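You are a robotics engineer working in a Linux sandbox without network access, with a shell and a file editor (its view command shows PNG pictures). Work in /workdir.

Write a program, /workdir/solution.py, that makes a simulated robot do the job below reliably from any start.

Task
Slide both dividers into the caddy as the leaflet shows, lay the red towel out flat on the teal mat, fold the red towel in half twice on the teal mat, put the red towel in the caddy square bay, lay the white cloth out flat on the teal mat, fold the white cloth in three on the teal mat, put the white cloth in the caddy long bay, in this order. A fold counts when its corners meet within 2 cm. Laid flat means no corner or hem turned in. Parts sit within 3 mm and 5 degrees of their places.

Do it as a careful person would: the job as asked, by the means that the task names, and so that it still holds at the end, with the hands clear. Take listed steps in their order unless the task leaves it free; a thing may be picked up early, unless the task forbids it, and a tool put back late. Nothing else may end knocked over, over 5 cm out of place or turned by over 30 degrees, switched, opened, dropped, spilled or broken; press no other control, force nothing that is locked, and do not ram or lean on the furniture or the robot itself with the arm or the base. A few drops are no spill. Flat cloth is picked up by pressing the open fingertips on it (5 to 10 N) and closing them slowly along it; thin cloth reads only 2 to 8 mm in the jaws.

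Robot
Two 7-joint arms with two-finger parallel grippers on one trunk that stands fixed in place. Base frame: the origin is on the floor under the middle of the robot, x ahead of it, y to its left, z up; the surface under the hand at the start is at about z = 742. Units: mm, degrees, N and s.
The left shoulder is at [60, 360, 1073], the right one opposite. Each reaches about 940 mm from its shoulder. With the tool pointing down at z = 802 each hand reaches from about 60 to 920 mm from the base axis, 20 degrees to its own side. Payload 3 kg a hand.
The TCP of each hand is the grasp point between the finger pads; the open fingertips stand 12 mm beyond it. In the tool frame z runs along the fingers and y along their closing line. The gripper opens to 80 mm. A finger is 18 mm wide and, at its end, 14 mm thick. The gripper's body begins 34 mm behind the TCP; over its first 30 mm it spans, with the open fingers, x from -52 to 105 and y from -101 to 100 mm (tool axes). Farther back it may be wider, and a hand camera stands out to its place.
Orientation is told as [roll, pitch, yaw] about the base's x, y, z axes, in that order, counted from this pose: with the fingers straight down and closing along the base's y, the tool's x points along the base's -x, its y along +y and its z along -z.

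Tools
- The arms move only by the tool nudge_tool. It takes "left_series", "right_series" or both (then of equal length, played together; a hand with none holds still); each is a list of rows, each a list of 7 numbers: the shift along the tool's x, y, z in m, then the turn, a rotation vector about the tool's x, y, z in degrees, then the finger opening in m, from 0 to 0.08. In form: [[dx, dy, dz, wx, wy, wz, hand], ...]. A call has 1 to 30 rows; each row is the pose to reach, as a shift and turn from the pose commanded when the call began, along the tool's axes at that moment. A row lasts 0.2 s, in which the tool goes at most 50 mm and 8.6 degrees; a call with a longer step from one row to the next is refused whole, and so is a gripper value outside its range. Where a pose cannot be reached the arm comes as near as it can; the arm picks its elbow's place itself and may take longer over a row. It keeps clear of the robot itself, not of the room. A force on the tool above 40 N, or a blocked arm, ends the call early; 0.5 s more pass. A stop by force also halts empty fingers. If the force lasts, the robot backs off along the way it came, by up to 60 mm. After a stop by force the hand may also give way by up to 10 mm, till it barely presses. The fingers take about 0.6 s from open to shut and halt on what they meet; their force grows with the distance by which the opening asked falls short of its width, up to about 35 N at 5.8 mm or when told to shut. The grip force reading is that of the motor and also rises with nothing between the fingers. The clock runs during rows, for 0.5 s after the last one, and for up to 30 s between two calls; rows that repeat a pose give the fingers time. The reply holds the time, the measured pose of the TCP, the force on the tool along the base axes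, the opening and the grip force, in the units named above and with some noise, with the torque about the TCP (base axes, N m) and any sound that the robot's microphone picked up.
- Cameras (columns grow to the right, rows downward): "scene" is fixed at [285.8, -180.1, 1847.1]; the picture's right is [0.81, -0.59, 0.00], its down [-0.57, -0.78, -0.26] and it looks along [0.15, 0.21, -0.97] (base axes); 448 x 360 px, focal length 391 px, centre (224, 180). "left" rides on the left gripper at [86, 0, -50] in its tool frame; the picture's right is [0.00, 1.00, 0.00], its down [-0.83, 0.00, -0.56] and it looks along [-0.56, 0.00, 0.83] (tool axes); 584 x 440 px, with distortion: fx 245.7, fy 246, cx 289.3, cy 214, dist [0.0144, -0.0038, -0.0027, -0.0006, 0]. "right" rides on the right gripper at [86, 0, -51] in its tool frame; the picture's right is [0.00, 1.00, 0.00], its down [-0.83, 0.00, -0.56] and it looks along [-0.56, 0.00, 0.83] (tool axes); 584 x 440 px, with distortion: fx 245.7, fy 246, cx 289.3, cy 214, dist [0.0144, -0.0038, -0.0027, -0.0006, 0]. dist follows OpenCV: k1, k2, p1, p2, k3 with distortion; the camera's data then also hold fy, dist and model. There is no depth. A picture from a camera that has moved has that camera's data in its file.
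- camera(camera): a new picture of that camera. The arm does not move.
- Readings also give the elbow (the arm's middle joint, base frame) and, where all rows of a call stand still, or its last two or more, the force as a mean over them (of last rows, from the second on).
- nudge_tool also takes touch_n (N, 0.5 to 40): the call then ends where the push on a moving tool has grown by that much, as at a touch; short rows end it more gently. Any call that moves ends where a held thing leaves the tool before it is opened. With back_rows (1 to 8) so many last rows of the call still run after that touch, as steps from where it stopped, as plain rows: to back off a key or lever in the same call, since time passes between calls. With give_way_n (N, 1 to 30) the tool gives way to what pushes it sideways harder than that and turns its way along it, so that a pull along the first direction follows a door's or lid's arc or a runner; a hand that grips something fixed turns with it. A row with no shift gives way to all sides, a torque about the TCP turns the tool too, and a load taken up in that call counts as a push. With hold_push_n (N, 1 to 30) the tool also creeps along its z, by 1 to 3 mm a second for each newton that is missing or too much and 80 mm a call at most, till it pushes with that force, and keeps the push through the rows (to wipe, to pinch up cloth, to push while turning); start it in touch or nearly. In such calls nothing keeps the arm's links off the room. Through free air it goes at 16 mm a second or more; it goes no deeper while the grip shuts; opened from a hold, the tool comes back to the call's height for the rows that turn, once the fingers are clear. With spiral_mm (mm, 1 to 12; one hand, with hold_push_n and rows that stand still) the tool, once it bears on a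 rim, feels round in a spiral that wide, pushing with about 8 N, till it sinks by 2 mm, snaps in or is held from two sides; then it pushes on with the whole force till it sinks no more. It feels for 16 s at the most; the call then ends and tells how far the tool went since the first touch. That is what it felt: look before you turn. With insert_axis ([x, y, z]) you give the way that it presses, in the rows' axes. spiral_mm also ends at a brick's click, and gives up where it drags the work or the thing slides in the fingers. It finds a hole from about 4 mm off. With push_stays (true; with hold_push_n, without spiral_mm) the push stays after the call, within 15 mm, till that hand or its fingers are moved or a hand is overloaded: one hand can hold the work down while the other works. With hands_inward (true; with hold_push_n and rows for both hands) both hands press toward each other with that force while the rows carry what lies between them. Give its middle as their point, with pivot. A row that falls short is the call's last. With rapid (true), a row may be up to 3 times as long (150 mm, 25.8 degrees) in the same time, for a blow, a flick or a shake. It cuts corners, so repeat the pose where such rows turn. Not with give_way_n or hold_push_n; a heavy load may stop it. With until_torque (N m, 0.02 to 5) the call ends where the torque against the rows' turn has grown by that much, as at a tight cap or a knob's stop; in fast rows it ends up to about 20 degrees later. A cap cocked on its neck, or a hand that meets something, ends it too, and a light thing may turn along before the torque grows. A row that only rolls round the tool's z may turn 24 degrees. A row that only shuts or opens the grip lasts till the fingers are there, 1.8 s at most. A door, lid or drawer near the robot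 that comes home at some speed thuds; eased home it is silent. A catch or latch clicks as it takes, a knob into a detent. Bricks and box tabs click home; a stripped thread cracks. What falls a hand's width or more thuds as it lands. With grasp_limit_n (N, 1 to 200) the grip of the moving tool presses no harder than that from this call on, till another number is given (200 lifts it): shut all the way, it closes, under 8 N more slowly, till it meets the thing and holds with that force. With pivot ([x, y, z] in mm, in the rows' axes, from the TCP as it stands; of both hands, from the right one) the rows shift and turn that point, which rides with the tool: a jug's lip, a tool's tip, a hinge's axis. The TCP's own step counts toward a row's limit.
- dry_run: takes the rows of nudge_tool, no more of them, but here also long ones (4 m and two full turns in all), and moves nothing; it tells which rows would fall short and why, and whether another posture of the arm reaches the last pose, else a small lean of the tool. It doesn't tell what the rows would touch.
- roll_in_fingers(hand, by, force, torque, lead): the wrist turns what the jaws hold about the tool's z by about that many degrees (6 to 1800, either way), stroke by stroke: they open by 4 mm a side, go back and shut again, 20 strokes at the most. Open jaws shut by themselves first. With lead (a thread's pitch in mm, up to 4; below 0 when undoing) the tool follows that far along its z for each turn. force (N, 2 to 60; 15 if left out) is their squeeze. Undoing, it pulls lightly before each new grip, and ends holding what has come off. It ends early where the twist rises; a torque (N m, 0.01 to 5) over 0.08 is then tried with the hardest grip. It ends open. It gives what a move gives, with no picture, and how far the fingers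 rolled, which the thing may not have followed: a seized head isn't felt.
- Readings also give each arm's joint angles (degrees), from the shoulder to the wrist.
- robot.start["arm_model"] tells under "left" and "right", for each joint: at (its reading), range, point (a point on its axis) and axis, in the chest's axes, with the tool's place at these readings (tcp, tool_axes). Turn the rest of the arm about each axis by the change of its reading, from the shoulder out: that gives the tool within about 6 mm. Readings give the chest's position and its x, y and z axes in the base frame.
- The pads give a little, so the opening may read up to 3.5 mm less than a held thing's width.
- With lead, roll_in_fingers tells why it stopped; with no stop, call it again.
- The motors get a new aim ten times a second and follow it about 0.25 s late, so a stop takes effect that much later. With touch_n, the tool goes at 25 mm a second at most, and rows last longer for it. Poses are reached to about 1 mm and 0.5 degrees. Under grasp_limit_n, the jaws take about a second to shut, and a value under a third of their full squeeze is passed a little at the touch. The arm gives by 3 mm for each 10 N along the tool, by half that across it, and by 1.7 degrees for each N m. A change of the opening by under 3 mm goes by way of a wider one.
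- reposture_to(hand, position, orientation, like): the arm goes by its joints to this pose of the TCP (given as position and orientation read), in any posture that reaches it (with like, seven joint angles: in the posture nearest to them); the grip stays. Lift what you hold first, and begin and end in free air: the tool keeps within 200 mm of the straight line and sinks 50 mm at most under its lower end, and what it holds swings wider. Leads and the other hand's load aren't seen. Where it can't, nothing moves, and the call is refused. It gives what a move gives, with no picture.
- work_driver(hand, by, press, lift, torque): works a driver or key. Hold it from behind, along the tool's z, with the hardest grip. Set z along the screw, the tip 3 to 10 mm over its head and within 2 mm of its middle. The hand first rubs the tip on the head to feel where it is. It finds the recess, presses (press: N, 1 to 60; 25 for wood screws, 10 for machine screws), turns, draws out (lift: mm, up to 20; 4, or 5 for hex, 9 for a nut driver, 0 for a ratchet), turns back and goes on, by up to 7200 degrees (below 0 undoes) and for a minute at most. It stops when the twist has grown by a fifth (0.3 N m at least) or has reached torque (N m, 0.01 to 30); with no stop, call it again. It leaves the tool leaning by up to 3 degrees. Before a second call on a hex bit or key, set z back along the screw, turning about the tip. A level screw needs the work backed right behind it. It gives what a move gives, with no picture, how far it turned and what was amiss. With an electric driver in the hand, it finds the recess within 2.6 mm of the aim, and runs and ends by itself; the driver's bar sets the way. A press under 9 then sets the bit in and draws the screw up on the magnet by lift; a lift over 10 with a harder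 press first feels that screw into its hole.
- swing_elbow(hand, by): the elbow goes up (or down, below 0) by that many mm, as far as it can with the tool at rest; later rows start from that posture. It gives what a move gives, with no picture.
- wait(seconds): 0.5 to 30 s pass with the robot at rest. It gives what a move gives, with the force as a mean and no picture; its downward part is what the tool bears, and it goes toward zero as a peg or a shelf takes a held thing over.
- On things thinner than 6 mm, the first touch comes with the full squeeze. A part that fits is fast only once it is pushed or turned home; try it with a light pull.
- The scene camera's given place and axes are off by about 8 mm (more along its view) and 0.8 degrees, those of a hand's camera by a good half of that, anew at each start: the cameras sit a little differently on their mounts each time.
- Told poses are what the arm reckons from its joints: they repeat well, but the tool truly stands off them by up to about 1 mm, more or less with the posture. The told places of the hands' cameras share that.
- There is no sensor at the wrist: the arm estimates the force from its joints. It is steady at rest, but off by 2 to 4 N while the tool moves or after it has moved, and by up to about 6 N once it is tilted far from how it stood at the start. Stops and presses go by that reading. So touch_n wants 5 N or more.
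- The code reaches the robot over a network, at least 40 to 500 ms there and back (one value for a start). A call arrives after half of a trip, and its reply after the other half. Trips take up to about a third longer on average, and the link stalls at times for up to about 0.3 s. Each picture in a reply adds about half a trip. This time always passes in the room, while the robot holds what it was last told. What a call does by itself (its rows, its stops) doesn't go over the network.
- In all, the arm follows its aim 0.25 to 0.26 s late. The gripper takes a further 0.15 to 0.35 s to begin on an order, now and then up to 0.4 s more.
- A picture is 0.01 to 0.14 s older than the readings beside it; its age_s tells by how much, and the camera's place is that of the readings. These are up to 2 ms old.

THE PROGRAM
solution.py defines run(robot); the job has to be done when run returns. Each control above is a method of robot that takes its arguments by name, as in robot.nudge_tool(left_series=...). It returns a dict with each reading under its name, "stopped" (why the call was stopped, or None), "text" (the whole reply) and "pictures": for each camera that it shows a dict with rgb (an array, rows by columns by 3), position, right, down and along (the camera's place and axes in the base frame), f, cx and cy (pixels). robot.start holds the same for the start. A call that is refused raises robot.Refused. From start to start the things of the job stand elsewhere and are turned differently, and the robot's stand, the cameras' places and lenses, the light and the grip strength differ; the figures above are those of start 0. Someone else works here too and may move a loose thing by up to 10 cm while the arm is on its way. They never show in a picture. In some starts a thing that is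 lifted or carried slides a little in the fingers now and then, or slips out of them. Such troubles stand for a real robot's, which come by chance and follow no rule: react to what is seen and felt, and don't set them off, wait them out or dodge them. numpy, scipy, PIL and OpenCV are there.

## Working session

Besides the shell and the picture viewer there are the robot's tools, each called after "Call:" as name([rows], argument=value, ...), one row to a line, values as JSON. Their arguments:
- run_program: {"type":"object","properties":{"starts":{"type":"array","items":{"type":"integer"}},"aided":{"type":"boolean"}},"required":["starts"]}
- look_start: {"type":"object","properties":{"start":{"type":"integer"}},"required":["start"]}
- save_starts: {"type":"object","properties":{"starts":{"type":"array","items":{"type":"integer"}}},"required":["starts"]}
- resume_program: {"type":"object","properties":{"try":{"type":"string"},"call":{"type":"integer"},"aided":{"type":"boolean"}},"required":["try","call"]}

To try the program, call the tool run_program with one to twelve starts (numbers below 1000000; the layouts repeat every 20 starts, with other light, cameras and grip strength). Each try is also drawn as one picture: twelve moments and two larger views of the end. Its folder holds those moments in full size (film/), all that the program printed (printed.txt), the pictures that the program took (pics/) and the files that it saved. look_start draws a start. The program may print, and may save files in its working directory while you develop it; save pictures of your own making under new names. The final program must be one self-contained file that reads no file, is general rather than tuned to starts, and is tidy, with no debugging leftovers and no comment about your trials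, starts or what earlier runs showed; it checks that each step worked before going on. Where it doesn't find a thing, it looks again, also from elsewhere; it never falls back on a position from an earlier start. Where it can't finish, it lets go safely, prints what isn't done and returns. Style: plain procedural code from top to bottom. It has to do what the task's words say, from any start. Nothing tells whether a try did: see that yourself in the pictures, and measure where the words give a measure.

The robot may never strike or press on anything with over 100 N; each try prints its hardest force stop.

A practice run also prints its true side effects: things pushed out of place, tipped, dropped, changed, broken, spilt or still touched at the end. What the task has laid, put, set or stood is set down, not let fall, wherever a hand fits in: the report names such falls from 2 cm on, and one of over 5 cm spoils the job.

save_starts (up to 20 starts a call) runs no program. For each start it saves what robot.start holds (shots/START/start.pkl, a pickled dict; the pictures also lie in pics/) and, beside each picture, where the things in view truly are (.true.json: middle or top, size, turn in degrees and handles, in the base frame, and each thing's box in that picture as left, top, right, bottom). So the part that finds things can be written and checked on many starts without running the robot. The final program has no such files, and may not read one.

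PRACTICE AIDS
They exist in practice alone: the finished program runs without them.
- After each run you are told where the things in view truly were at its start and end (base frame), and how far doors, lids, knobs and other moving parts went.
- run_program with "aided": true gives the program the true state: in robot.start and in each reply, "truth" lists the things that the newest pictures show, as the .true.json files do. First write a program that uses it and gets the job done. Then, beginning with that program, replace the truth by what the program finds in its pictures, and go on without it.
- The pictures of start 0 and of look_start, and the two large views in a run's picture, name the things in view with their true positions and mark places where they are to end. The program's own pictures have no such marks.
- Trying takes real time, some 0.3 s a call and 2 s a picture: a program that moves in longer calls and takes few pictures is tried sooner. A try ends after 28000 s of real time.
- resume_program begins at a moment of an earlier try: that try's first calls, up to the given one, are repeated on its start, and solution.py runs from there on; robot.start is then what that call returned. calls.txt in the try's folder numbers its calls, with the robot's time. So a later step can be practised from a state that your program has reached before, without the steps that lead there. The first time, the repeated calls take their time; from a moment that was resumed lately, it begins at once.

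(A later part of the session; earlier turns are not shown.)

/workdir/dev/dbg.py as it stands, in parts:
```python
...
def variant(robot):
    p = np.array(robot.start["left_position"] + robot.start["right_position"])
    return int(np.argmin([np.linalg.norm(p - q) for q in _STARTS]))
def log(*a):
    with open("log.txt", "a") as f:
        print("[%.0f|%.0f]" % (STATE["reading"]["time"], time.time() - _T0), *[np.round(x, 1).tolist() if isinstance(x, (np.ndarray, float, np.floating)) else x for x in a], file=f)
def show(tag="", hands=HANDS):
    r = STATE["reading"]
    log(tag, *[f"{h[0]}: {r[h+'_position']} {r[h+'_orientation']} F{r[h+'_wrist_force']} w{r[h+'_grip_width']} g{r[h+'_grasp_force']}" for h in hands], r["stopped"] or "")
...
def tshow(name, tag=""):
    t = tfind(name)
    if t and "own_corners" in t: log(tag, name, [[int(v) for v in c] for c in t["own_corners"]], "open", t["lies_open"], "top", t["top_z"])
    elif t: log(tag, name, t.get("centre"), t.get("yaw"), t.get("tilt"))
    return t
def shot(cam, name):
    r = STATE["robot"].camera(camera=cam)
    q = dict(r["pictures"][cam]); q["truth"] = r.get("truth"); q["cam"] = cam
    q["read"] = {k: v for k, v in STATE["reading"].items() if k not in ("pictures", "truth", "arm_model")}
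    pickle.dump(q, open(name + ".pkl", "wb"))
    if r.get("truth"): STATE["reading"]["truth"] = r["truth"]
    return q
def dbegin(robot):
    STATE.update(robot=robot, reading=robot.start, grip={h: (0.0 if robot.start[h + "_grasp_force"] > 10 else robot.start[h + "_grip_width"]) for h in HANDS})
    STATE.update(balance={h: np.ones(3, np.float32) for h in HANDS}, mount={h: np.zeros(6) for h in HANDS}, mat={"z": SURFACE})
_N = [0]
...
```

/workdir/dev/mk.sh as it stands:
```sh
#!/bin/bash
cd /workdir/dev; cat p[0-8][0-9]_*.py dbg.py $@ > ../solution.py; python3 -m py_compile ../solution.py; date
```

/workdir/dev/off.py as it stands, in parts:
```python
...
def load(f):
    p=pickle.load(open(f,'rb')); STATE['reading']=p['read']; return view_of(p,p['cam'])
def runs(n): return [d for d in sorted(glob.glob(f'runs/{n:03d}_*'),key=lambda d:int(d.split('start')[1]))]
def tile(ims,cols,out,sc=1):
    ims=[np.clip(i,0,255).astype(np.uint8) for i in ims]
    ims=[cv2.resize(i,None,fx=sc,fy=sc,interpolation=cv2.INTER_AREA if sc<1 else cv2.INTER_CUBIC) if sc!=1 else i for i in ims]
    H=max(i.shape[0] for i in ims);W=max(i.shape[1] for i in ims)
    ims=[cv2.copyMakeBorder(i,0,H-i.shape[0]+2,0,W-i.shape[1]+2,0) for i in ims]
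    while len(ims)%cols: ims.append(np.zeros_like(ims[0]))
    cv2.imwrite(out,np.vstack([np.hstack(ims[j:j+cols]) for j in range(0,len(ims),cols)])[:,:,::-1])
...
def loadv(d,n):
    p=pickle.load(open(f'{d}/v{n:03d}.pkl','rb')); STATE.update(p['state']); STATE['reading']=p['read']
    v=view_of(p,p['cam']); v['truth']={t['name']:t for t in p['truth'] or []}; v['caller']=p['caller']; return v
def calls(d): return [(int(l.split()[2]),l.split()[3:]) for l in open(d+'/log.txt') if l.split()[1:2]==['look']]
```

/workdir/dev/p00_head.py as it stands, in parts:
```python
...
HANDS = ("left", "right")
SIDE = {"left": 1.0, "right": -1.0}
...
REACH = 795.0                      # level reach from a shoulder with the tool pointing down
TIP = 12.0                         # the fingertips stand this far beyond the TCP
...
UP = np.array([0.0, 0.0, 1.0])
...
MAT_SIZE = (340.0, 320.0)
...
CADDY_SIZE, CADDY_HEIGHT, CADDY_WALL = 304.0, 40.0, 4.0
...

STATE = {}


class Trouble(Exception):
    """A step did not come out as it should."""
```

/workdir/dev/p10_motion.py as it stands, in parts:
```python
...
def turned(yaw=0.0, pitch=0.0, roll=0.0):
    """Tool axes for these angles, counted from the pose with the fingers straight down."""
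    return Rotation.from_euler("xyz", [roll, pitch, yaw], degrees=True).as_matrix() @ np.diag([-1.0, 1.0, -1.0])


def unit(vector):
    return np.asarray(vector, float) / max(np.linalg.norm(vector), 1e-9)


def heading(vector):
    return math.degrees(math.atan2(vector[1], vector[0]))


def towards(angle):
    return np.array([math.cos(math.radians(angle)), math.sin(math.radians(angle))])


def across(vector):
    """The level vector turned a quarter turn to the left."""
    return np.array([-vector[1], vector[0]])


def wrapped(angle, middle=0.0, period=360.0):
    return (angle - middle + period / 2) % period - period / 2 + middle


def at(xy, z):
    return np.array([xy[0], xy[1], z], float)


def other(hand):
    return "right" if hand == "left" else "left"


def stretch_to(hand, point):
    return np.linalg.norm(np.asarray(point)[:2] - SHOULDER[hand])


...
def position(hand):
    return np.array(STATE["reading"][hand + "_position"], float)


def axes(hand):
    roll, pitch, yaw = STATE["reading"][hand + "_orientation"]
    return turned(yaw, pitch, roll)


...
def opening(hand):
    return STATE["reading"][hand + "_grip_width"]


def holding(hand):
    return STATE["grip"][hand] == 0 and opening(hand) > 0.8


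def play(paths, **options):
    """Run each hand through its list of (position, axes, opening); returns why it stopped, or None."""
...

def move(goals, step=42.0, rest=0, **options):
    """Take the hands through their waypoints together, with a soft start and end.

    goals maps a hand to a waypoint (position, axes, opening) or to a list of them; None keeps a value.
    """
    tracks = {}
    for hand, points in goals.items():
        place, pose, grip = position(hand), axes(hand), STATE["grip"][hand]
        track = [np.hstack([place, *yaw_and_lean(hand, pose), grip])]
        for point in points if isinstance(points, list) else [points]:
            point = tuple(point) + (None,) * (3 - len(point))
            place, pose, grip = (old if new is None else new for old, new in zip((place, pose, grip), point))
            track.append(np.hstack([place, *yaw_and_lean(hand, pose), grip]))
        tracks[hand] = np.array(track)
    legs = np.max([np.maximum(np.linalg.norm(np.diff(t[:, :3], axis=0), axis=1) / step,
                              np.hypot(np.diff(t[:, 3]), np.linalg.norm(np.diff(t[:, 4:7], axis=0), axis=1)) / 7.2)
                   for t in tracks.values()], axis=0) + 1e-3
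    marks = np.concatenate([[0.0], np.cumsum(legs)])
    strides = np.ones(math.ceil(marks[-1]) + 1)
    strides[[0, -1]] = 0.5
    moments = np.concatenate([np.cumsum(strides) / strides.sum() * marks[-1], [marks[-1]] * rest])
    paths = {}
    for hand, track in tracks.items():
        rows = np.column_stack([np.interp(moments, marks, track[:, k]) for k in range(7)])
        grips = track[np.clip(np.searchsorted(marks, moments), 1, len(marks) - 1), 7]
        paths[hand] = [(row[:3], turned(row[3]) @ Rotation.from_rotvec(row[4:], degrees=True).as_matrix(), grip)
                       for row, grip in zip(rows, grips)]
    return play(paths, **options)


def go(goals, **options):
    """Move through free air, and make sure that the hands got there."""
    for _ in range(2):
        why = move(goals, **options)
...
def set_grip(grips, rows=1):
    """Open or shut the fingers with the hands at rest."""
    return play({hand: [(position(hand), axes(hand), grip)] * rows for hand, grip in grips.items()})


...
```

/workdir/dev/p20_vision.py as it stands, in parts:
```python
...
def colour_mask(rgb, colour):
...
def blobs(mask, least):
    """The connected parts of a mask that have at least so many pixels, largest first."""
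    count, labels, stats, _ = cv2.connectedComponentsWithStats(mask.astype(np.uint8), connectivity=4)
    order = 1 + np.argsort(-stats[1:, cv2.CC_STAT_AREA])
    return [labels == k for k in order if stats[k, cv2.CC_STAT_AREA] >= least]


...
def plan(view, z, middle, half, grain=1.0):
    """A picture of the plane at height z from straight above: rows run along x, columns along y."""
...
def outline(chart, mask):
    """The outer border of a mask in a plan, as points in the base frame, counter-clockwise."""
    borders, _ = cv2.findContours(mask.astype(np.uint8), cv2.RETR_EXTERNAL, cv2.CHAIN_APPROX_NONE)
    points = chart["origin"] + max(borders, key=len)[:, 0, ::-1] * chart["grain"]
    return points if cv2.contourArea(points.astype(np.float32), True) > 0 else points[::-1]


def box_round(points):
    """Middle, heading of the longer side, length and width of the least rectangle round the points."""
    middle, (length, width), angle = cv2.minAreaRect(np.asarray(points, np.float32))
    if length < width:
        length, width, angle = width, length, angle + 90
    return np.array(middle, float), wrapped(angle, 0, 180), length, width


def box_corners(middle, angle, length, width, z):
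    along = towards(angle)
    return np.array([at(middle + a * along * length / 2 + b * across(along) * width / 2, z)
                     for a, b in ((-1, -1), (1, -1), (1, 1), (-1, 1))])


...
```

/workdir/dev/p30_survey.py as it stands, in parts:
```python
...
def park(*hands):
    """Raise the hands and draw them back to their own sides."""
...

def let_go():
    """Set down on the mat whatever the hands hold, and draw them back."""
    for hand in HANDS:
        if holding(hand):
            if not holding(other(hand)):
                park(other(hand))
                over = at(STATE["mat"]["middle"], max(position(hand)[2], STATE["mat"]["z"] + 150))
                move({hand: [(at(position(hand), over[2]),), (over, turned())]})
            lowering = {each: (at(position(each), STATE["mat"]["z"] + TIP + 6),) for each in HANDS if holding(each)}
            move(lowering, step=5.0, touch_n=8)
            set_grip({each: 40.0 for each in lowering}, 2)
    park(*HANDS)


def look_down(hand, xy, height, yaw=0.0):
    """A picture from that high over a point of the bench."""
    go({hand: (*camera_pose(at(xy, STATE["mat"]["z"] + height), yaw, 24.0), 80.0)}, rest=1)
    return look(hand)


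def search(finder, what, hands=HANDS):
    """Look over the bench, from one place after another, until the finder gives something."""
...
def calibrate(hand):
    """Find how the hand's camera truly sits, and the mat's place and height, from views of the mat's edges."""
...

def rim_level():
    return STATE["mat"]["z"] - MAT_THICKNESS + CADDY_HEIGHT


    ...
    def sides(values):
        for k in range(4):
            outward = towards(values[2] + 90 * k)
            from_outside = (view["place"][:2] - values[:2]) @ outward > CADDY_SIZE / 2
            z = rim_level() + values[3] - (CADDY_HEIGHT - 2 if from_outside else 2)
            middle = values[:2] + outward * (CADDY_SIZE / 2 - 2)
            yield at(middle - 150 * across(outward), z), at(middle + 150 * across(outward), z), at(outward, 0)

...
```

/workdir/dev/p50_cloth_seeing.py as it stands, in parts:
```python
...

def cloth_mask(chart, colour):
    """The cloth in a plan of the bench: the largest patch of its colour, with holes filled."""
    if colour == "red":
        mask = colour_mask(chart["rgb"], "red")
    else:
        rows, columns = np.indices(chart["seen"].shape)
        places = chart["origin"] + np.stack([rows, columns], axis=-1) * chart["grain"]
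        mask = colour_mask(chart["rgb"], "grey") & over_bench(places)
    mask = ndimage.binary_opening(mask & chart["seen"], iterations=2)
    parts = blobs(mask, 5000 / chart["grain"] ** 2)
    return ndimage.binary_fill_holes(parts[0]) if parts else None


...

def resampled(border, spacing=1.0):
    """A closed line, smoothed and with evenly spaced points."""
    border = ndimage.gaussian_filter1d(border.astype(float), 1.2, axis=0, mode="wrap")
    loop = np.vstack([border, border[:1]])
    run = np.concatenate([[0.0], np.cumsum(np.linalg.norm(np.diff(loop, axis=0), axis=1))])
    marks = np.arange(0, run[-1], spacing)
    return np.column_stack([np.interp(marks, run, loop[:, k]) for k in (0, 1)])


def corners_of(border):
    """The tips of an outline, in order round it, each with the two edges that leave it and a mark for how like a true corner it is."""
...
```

View /workdir/v/a.png

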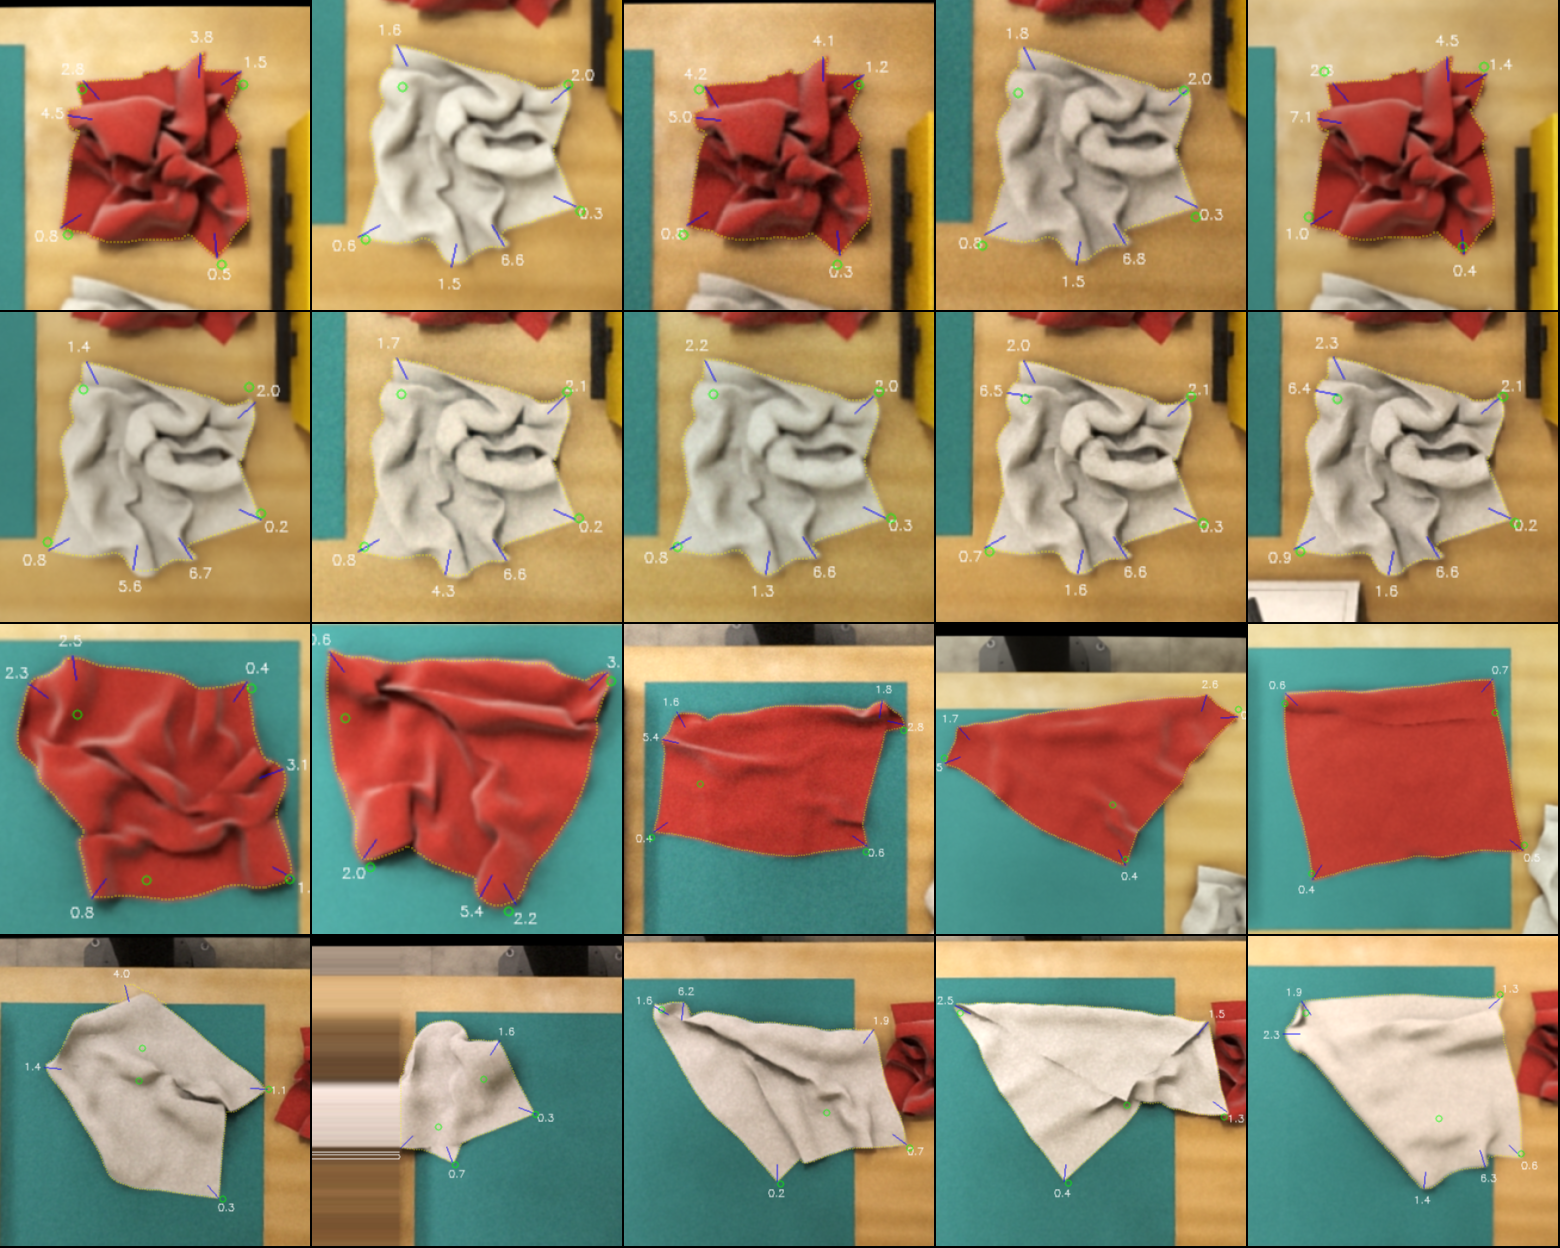

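```bash
cd /workdir/dev; python3 - <<'E'
s=open('p10_motion.py').read()
s=s.replace('''def move(goals, step=42.0, rest=0, **options):
    """Take the hands through their waypoints together, with a soft start and end.
''','''def route(goals, step, rest):
    """Paths that take the hands through their waypoints together, with a soft start and end.
''').replace('''                       for row, grip in zip(rows, grips)]
    return play(paths, **options)
''','''                       for row, grip in zip(rows, grips)]
    return paths


def move(goals, step=42.0, rest=0, **options):
    return play(route(goals, step, rest), **options)
''')
open('p10_motion.py','w').write(s)
s=open('p00_head.py').read()
s=s.replace('''
STATE = {}''','''CLOTH_SIDE = 250.0
CLOTH_NAME = {"red": "red towel", "white": "white cloth"}

STATE = {}''')
open('p00_head.py','w').write(s)
s=open('p50_cloth_seeing.py').read()
a=s.index('def cloth_mask'); b=s.index('def resampled')
s=s[:a]+'''def white_mask(chart):
    """What is pale and colourless on the bench, leaving out the caddy and whatever stands behind the mat."""
    grey = colour_mask(chart["rgb"], "grey")
    coloured = ndimage.binary_opening(~grey & chart["seen"] & (chart["rgb"].sum(axis=-1) > 90), iterations=4)
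    if not coloured.any():
        return coloured
    bench = np.zeros(grey.shape, np.uint8)
    cv2.fillConvexPoly(bench, cv2.convexHull(np.argwhere(blobs(coloured, 1)[0])[:, ::-1].astype(np.int32)), 1)
    size = CADDY_SIZE + 6
    for box in (box_corners(STATE["caddy"]["middle"], STATE["caddy"]["angle"], size, size, 0),
                box_corners(on_mat(MAT_SIZE[0] / 2 + 208, 0), mat_heading(), 400, MAT_SIZE[1], 0)):
        cv2.fillConvexPoly(bench, np.int32((box[:, :2] - chart["origin"]) / chart["grain"])[:, ::-1], 0)
    return grey & (bench > 0) & (chart["rgb"][..., 1] > 0.7 * np.median(chart["rgb"][coloured, 1]))


def spot_cloth(view, colour, z):
    """The cloth's outline, and whether the picture shows all of it."""
    chart = plan(view, z, view["place"], 380)
    mask = colour_mask(chart["rgb"], "red") if colour == "red" else white_mask(chart)
    mask = ndimage.binary_opening(mask & chart["seen"], iterations=2)
    hidden = ~ndimage.binary_erosion(chart["seen"], iterations=3)
    found = []
    for part in blobs(mask, 6000)[:4]:
        border = resampled(outline(chart, part))
        if box_round(border)[2] < 1.55 * CLOTH_SIDE and box_round(border)[3] > 45:
            found.append((border, not (part & hidden).any()))
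    return max(found, key=lambda each: each[1]) if found else None


def see_cloth(colour, near):
    """Look down on the cloth, which is thought to lie near this point, and give its outline."""
    z = STATE["mat"]["z"] + 2
    for _ in range(4):
        hand = "left" if near[1] > -170 else "right"
        stand_aside(other(hand))
        found = spot_cloth(look_down(hand, np.minimum(near + [5, 0], [650, 440]), 360), colour, z)
        border, whole = found or search(lambda view: spot_cloth(view, colour, z), CLOTH_NAME[colour])
        was, near = near, (border.min(axis=0) + border.max(axis=0)) / 2
        if found and whole and np.linalg.norm(near - was) < 130:
            return border
    raise Trouble(f"the {CLOTH_NAME[colour]} is not seen whole")


'''+s[b:]
open('p50_cloth_seeing.py','w').write(s)
s=open('p30_survey.py').read()
s=s.replace('''def let_go():''','''def stand_aside(hand):
    """Get a hand out of the way of the other one's work on the mat."""
    place = position(hand)
    if place[1] * SIDE[hand] < 300:
        height = max(place[2], STATE["mat"]["z"] + 130)
        move({hand: [(at(place, height),), (np.array([400.0, 400.0 * SIDE[hand], max(height, STATE["mat"]["z"] + 240)]),
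                                            turned(-45 * SIDE[hand]))]})


def let_go():''')
s=s.replace('''def rim_level():''','''def mat_heading():
    return wrapped(STATE["mat"]["angle"], 0, 90)


def on_mat(ahead, left):
    """A point given from the mat's middle, along its sides."""
    return STATE["mat"]["middle"] + ahead * towards(mat_heading()) + left * across(towards(mat_heading()))


def rim_level():''')
open('p30_survey.py','w').write(s)
E
cat > p60_cloth.py <<'E'


# ---------------------------------------------------------------- handling cloth
TUNE = dict(push=7, rows=10, wide=40.0, high=220, press=0, inset=30, back=8)


def over_mat(xy, height):
    """The place for the TCP that has the fingertips this high over the mat's level."""
    return at(xy, STATE["mat"]["z"] + TIP + height)


def easy_yaw(hand, closing):
    """The yaw, easiest on the wrist, that has the fingers close along this direction."""
    return wrapped(heading(closing) + 90, -50 * SIDE[hand], 180)


def pinch(spots, wide):
    """Press the open fingertips on the cloth and close them slowly along it; spots maps a hand to its point and yaw."""
    go({hand: [(at(position(hand), max(position(hand)[2], over_mat(xy, 90)[2])),), (over_mat(xy, 90), turned(yaw), wide),
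               (over_mat(xy, 40),)] for hand, (xy, yaw) in spots.items()}, rest=1)
    move({hand: (over_mat(xy, 7), turned(yaw)) for hand, (xy, yaw) in spots.items()}, step=5.0, touch_n=10)
    grips = [wide] * 5 + list(np.linspace(wide, 0, TUNE["rows"] + 1)[1:]) + [0.0]
    if play({hand: [(position(hand), axes(hand), grip) for grip in grips] for hand in spots}, hold_push_n=TUNE["push"]):
        show("pinch stopped", list(spots))  #D
        set_grip({hand: 0.0 for hand in spots}, 2)
    show("pinched", list(spots))  #D
    move({hand: (position(hand) + 10 * UP, None, 0.0) for hand in spots}, step=5.0, rest=2)
    log("raised", *[opening(hand) for hand in spots])  #D
    if not all(holding(hand) for hand in spots):
        release(spots)
        raise Trouble("the fingers did not catch the cloth")


def carry(goals, step=24.0, rest=0):
    """Move with cloth in the fingers."""
    paths = route(goals, step, rest)
    for _ in range(3):
        why = play(paths)
        if not all(holding(hand) for hand in goals):
            raise Trouble("the cloth slipped out of the fingers")
        if not why:
            return
        show("carry stopped")  #D
        reached = int(np.argmin(sum(np.linalg.norm([row[0] - position(hand) for row in path], axis=1) for hand, path in paths.items())))
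        paths = {hand: path[reached:] for hand, path in paths.items()}
    raise Trouble(why)


def release(hands, wide=36.0):
    """Open the fingers and draw them up out of the cloth."""
    play({hand: [(position(hand), axes(hand), wide)] * 2 + [(position(hand) + rise * UP, axes(hand), wide) for rise in (4, 12, 28, 55)]
          for hand in hands})


def spread(hands, outward):
    """Open the fingers on the mat, which smooths out the pleat that they held."""
    if TUNE["press"]:
        grips = [0.0] * 4 + list(np.linspace(0, 44, 9)[1:]) + [44.0]
        play({hand: [(position(hand), axes(hand), grip) for grip in grips] for hand in hands}, hold_push_n=TUNE["press"])
        show("spread", hands)  #D
    release(hands, 44.0)


def side_by_side(middle, gap, height, turn=0.0):
    """Waypoints for both hands, this far apart about a point, with their cameras outward."""
    return {hand: (over_mat(middle + SIDE[hand] * gap / 2 * across(towards(turn)), height), turned(turn - 90 * SIDE[hand]))
            for hand in HANDS}


def together(*steps):
    return {hand: [step[hand] for step in steps] for hand in HANDS}


def hands_gap():
    return np.linalg.norm(position("left") - position("right"))


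def draw_out(corner):
    """Lift the cloth by one corner and trail it across the mat, which opens it out."""
    spot = corner["tip"] + 34 * corner["inward"]
    hand = "left" if stretch_to("left", spot) < REACH - 40 else "right"
    stand_aside(other(hand))
    yaw = easy_yaw(hand, across(corner["inward"]))
    pinch({hand: (spot, yaw)}, TUNE["wide"])
    way = across(towards(mat_heading())) * (-1 if spot[1] > on_mat(0, -60)[1] else 1)
    start, end = on_mat(-30, 40) - 150 * way, on_mat(-30, 40) + 110 * way
    yaw = wrapped(yaw + heading(way) - heading(-corner["inward"]), -50 * SIDE[hand], 360)
    yaw = np.clip(yaw, -50 * SIDE[hand] - 90, -50 * SIDE[hand] + 90)
    high = TUNE["high"]
    carry({hand: [(over_mat(spot, high * 0.8),), (over_mat(start, high), turned(yaw)), (over_mat(end - 30 * way, 45),), (over_mat(end, 25),),
                  (over_mat(end - 6 * way, 6),)]}, rest=1)
    spread([hand], way)
    return end - 140 * way


def lay_out(left, right, inward):
    """Lift the cloth by the two corners of a hem, draw the hem straight, and trail the cloth onto the mat."""
    along = unit(left - right)
    turn = heading(along) - 90
    inset = TUNE["inset"]
    pinch({"left": (left - 17 * along + inset * inward, turn - 90), "right": (right + 17 * along + inset * inward, turn + 90)}, TUNE["wide"])
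    way = towards(mat_heading()) * -np.sign(inward @ towards(mat_heading()))
    middle = on_mat(-20, 12)
    end = middle + (CLOTH_SIDE / 2 - inset - 12) * way
    start, gap = end - 265 * way, hands_gap()
    carry(together({hand: (over_mat(position(hand), 90),) for hand in HANDS}, side_by_side(start, gap, 245, mat_heading())), step=30.0)
    move(side_by_side(start, CLOTH_SIDE - 10, 245, mat_heading()), step=4.0, touch_n=6)
    gap = hands_gap() - 7
    log("gap", gap)  #D
    carry(together(*[side_by_side(end + ahead * way, gap, height, mat_heading())
                     for ahead, height in ((-255, 240), (-25, 40), (TUNE["back"], 24), (0, 5))]), step=22.0, rest=1)
    shot("left", "laid%d" % STATE["reading"]["time"])  #D
    spread(HANDS, way)
    return middle


def best_hem(border, corners):
    """The two corners most likely to be the ends of one hem that both hands can take, and how doubtful that is."""
    best = (math.inf, None)
    for first, second in itertools.permutations(corners, 2):
        chord = second["tip"] - first["tip"]
        length, inward = np.linalg.norm(chord), across(unit(chord))
        slant = abs(wrapped(heading(chord) - 90, 0, 180))
        if not 0.76 * CLOTH_SIDE < length < 1.08 * CLOTH_SIDE or slant > 58:
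            continue
        between = np.roll(border, -first["index"], axis=0)[:(second["index"] - first["index"]) % len(border)]
        bulge = (between - first["tip"]) @ inward
        left, right = sorted((first["tip"], second["tip"]), key=lambda tip: -tip[1])
        if max(stretch_to("left", left), stretch_to("right", right)) > REACH - 15:
            continue
        doubt = (first["flaw"] + second["flaw"] + abs(length - CLOTH_SIDE) / 25 + max(-bulge.min() - 4, 0) / 8
                 + max(bulge.max() - 12, 0) / 20 + slant / 90)
        best = min(best, (doubt, (left, right, inward)), key=lambda option: option[0])
    return best


def box_of(border):
    """The least rectangle round an outline, and how far its worst corner is from the outline."""
    middle, angle, length, width = box_round(border)
    gaps = [np.linalg.norm(border - corner[:2], axis=1).min() for corner in box_corners(middle, angle, length, width, 0)]
    return {"middle": middle, "angle": angle, "length": length, "width": width, "gap": max(gaps),
            "area": cv2.contourArea(border.astype(np.float32))}


def lies_flat(border):
    box = box_of(border)
    return box["width"] > CLOTH_SIDE - 12 and box["gap"] < 14 and box["area"] > 0.92 * CLOTH_SIDE ** 2


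def flatten(colour, near):
    for _ in range(TUNE["rounds"]):
        border = see_cloth(colour, near)
        near = border.mean(axis=0)
        dcloth(colour, border)  #D
        if lies_flat(border):
            return border
        corners = corners_of(border)
        doubt, hem = best_hem(border, corners)
        try:
            if doubt < 4.5:
                log("LAY", doubt, *hem)  #D
                near = lay_out(*hem)
            else:
                corner = min(corners, key=lambda corner: corner["flaw"])
                log("DRAW", doubt, corner["tip"], corner["flaw"])  #D
                near = draw_out(corner)
        except Trouble as trouble:
            print(f"{CLOTH_NAME[colour]}: {trouble}")
            log("TROUBLE", trouble); show()  #D
            let_go()
    raise Trouble(f"the {CLOTH_NAME[colour]} does not lie flat")


def crease_spots(box, ahead):
    """Where the hands pinch a square cloth at its two sides, this far ahead of its middle."""
    turn = wrapped(box["angle"], 0, 90)
    middle = box["middle"] + ahead * towards(turn)
    return {hand: (middle + SIDE[hand] * (CLOTH_SIDE / 2 - 18) * across(towards(turn)), turn - 90 * SIDE[hand]) for hand in HANDS}, turn


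def fold_in_half(box):
    """Lift the cloth along its middle until both halves hang, and trail it back onto the mat."""
    spots, turn = crease_spots(box, 0)
    pinch(spots, TUNE["wide"])
    gap, way, end = hands_gap() + 2, -towards(mat_heading()), on_mat(-100, 12)
    carry(together(side_by_side(box["middle"], gap, 70, turn), side_by_side(end - 175 * way, gap, 135, mat_heading())))
    carry(together(*[side_by_side(end + ahead * way, gap, height, mat_heading()) for ahead, height in ((-165, 130), (-20, 16), (0, 6))]),
          step=18.0, rest=1)
    release(HANDS)
    return end - 50 * way


def fold_across(box):
    """Fold the doubled cloth again, lifting it by its middle with one hand."""
    along = towards(wrapped(box["angle"], 90, 180))
    stand_aside("right")
    pinch({"left": (box["middle"], easy_yaw("left", along))}, TUNE["wide"] + 10)
    way, end = -across(towards(mat_heading())), on_mat(-40, -40)
    carry({"left": [(over_mat(box["middle"], 80),), (over_mat(end - 175 * way, 140), turned(easy_yaw("left", way)))]})
    shot("scene", "hang%d" % STATE["reading"]["time"])  #D
    carry({"left": [(over_mat(end + ahead * way, height),) for ahead, height in ((-165, 135), (-20, 20), (0, 9))]}, step=18.0, rest=1)
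    release(["left"])
    return end - 50 * way


def fold_in_three(box):
    """Pinch the cloth a third of the way in and draw that crease over to the opposite hem."""
    spots, turn = crease_spots(box, CLOTH_SIDE / 6)
    pinch(spots, TUNE["wide"])
    gap, way = hands_gap() + 2, -towards(turn)
    end = box["middle"] + (CLOTH_SIDE / 2 - 20) * way
    carry(together(*[side_by_side(end + ahead * way, gap, height, turn) for ahead, height in ((-130, 30), (-75, 42), (-25, 24), (0, 7))]),
          step=16.0, rest=1)
    release(HANDS)
    return end - 30 * way
E
cat >> dbg.py <<'E'
def dcloth(colour, border, tag=""):
    b = box_of(border)
    log("CLOTH", _N[0], tag, b["middle"], b["angle"], "LxW", b["length"], b["width"], "gap", b["gap"], "area%", 100 * b["area"] / CLOTH_SIDE ** 2)
    tshow(CLOTH_NAME[colour])
def quick(robot):
    """Stand-in for the survey: one calibration of the left camera."""
    STATE["mat"] = {"middle": np.array([525.0, 40.0]), "angle": 0.0, "length": 340.0, "width": 320.0, "z": 742.0}
    STATE["caddy"] = {"middle": np.array([510.0, -295.0]), "angle": 0.0}
    park("right"); calibrate("left")
E
cat > e8.py <<'E'
def run(robot):
    dbegin(robot); v=variant(robot)
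    col=('red','white')[v%2]; k=v//2
    TUNE.update(rounds=6, high=(150,240,340)[k%3], press=(0,4)[k//3], push=(6,9)[k%2], rows=(8,14)[(k//2)%2])
    log(col,TUNE)
    try:
        quick(robot)
        b=flatten(col,np.array([450.0,310.0]) if col=='red' else np.array([620.0,300.0]))
        for f in ((fold_in_half,fold_across) if col=='red' else (fold_in_three,)):
            near=f(box_of(b)); b=see_cloth(col,near); dcloth(col,b,f.__name__)
    except Trouble as t:
        print('FAILED',t)
E
./mk.sh e8.py
cat > sheet.py <<'E'
# usage: sheet.py run [starts...] : plan pictures at each CLOTH line, one row per start
exec(open('/workdir/dev/off.py').read())
n=int(sys.argv[1]); want=[int(a) for a in sys.argv[2:]]; rows=[]; S=int(os.environ.get('S',190)); C=int(os.environ.get('C',8))
for d in runs(n):
    s=int(d.split('start')[1])
    if want and s not in want: continue
    ims=[]; L=[l.split() for l in open(d+'/log.txt')]
    for i,l in enumerate(L):
        if l[1:2]==['CLOTH']:
            v=loadv(d,int(l[2])); txt=' '.join(l); mid=np.array(eval(txt[txt.index('[',2):txt.index(']',txt.index('[',2))+1]))
            c=plan(v,STATE['mat']['z']+2,mid,175,1.0); im=cv2.resize(np.clip(c['rgb']*1.15,0,255).astype(np.uint8),(S,S),interpolation=cv2.INTER_AREA)
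            for t in v['truth'].values():
                if 'own_corners' in t:
                    for p in t['own_corners']: cv2.circle(im,tuple(int(x) for x in ((np.array(p[:2])-c['origin'])*S/351)[::-1]),3,(0,255,0))
            act=[m[1] for m in L[i+1:i+3] if m[1] in('LAY','DRAW')]
            cv2.putText(im,f"{s}:{l[2]} {act[0] if act else ''}",(2,11),0,0.4,(255,255,0),1); ims.append(im)
    if os.environ.get('LAST'): ims=ims[-int(os.environ['LAST']):]
    if not os.environ.get('PACK'):
        while len(ims)%C: ims.append(np.zeros((S,S,3),np.uint8))
    rows+=ims
tile(rows,C,'v/a.png')
E
cd ..; cat > /tmp/t3.py <<'E'
exec(open('/workdir/dev/off.py').read())
STATE["mat"] = {"middle": np.array([525.0, 40.0]), "angle": 0.0, "length": 340.0, "width": 320.0, "z": 742.0}
STATE["caddy"] = {"middle": np.array([510.0, -295.0]), "angle": 0.0}
import time
for s in range(8):
  for t in ('t0','t1','t2'):
    v=load(f'runs/007_start{s}/{t}.pkl'); col='red' if s<4 else 'white'; t0=time.time()
    r=spot_cloth(v,col,744)
    if r is None: print(s,t,None); continue
    b,w=r; cs=corners_of(b); d,h=best_hem(b,cs)
    print(s,t,w,b.mean(0).round(),round(d,1),h and (h[0].round(),h[1].round()),round(time.time()-t0,1))
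E
python3 /tmp/t3.py
```

```text
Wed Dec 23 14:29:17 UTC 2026
0 t0 True [442. 306.] 14.4 (array([372., 376.]), array([502., 224.])) 0.1
0 t1 True [467.  78.] 12.4 (array([461., 186.]), array([363.,   6.])) 0.1
0 t2 True [463.  28.] 4.9 (array([391., 149.]), array([374., -84.])) 0.0
1 t0 True [443. 313.] 14.1 (array([375., 381.]), array([500., 234.])) 0.0
1 t1 True [447. 305.] 16.3 (array([498., 399.]), array([382., 234.])) 0.0
1 t2 True [447. 305.] 17.7 (array([496., 400.]), array([382., 234.])) 0.0
2 t0 True [457. 312.] 14.2 (array([389., 379.]), array([515., 232.])) 0.0
2 t1 True [430. 115.] 2.2 (array([553., 153.]), array([430., -61.])) 0.0
2 t2 True [518.  67.] 1.4 (array([404., 178.]), array([421., -69.])) 0.0
3 t0 True [448. 306.] 14.1 (array([378., 376.]), array([507., 226.])) 0.0
3 t1 True [460. 312.] 15.0 (array([501., 405.]), array([385., 240.])) 0.0
3 t2 True [461. 311.] 14.2 (array([375., 374.]), array([530., 224.])) 0.0
4 t0 True [640. 293.] 12.6 (array([681., 387.]), array([547., 239.])) 0.1
4 t1 False [628. 293.] 12.6 (array([678., 387.]), array([539., 239.])) 0.1
4 t2 False [629. 295.] 12.7 (array([679., 387.]), array([539., 239.])) 0.1
5 t0 True [633. 294.] 12.8 (array([678., 385.]), array([545., 242.])) 0.1
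5 t1 True [464.  66.] 7.0 (array([460., 199.]), array([335.,  31.])) 0.1
5 t2 True [466. -66.] inf None 0.1
6 t0 True [635. 294.] 13.4 (array([677., 387.]), array([544., 236.])) 0.1
6 t1 True [474. 109.] 4.4 (array([592., 104.]), array([384., -42.])) 0.1
6 t2 True [461.  99.] 5.8 (array([514., 260.]), array([593.,  64.])) 0.1
7 t0 True [643. 298.] 12.6 (array([686., 392.]), array([550., 244.])) 0.1
7 t1 True [504. 140.] 11.4 (array([590., 234.]), array([522.,  25.])) 0.1
7 t2 True [524. 174.] inf None 0.1
```

```bash
cd /workdir/dev; ./mk.sh e8.py; grep -c "def fold_in_three" ../solution.py
```

```text
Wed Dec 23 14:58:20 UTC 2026
1
```

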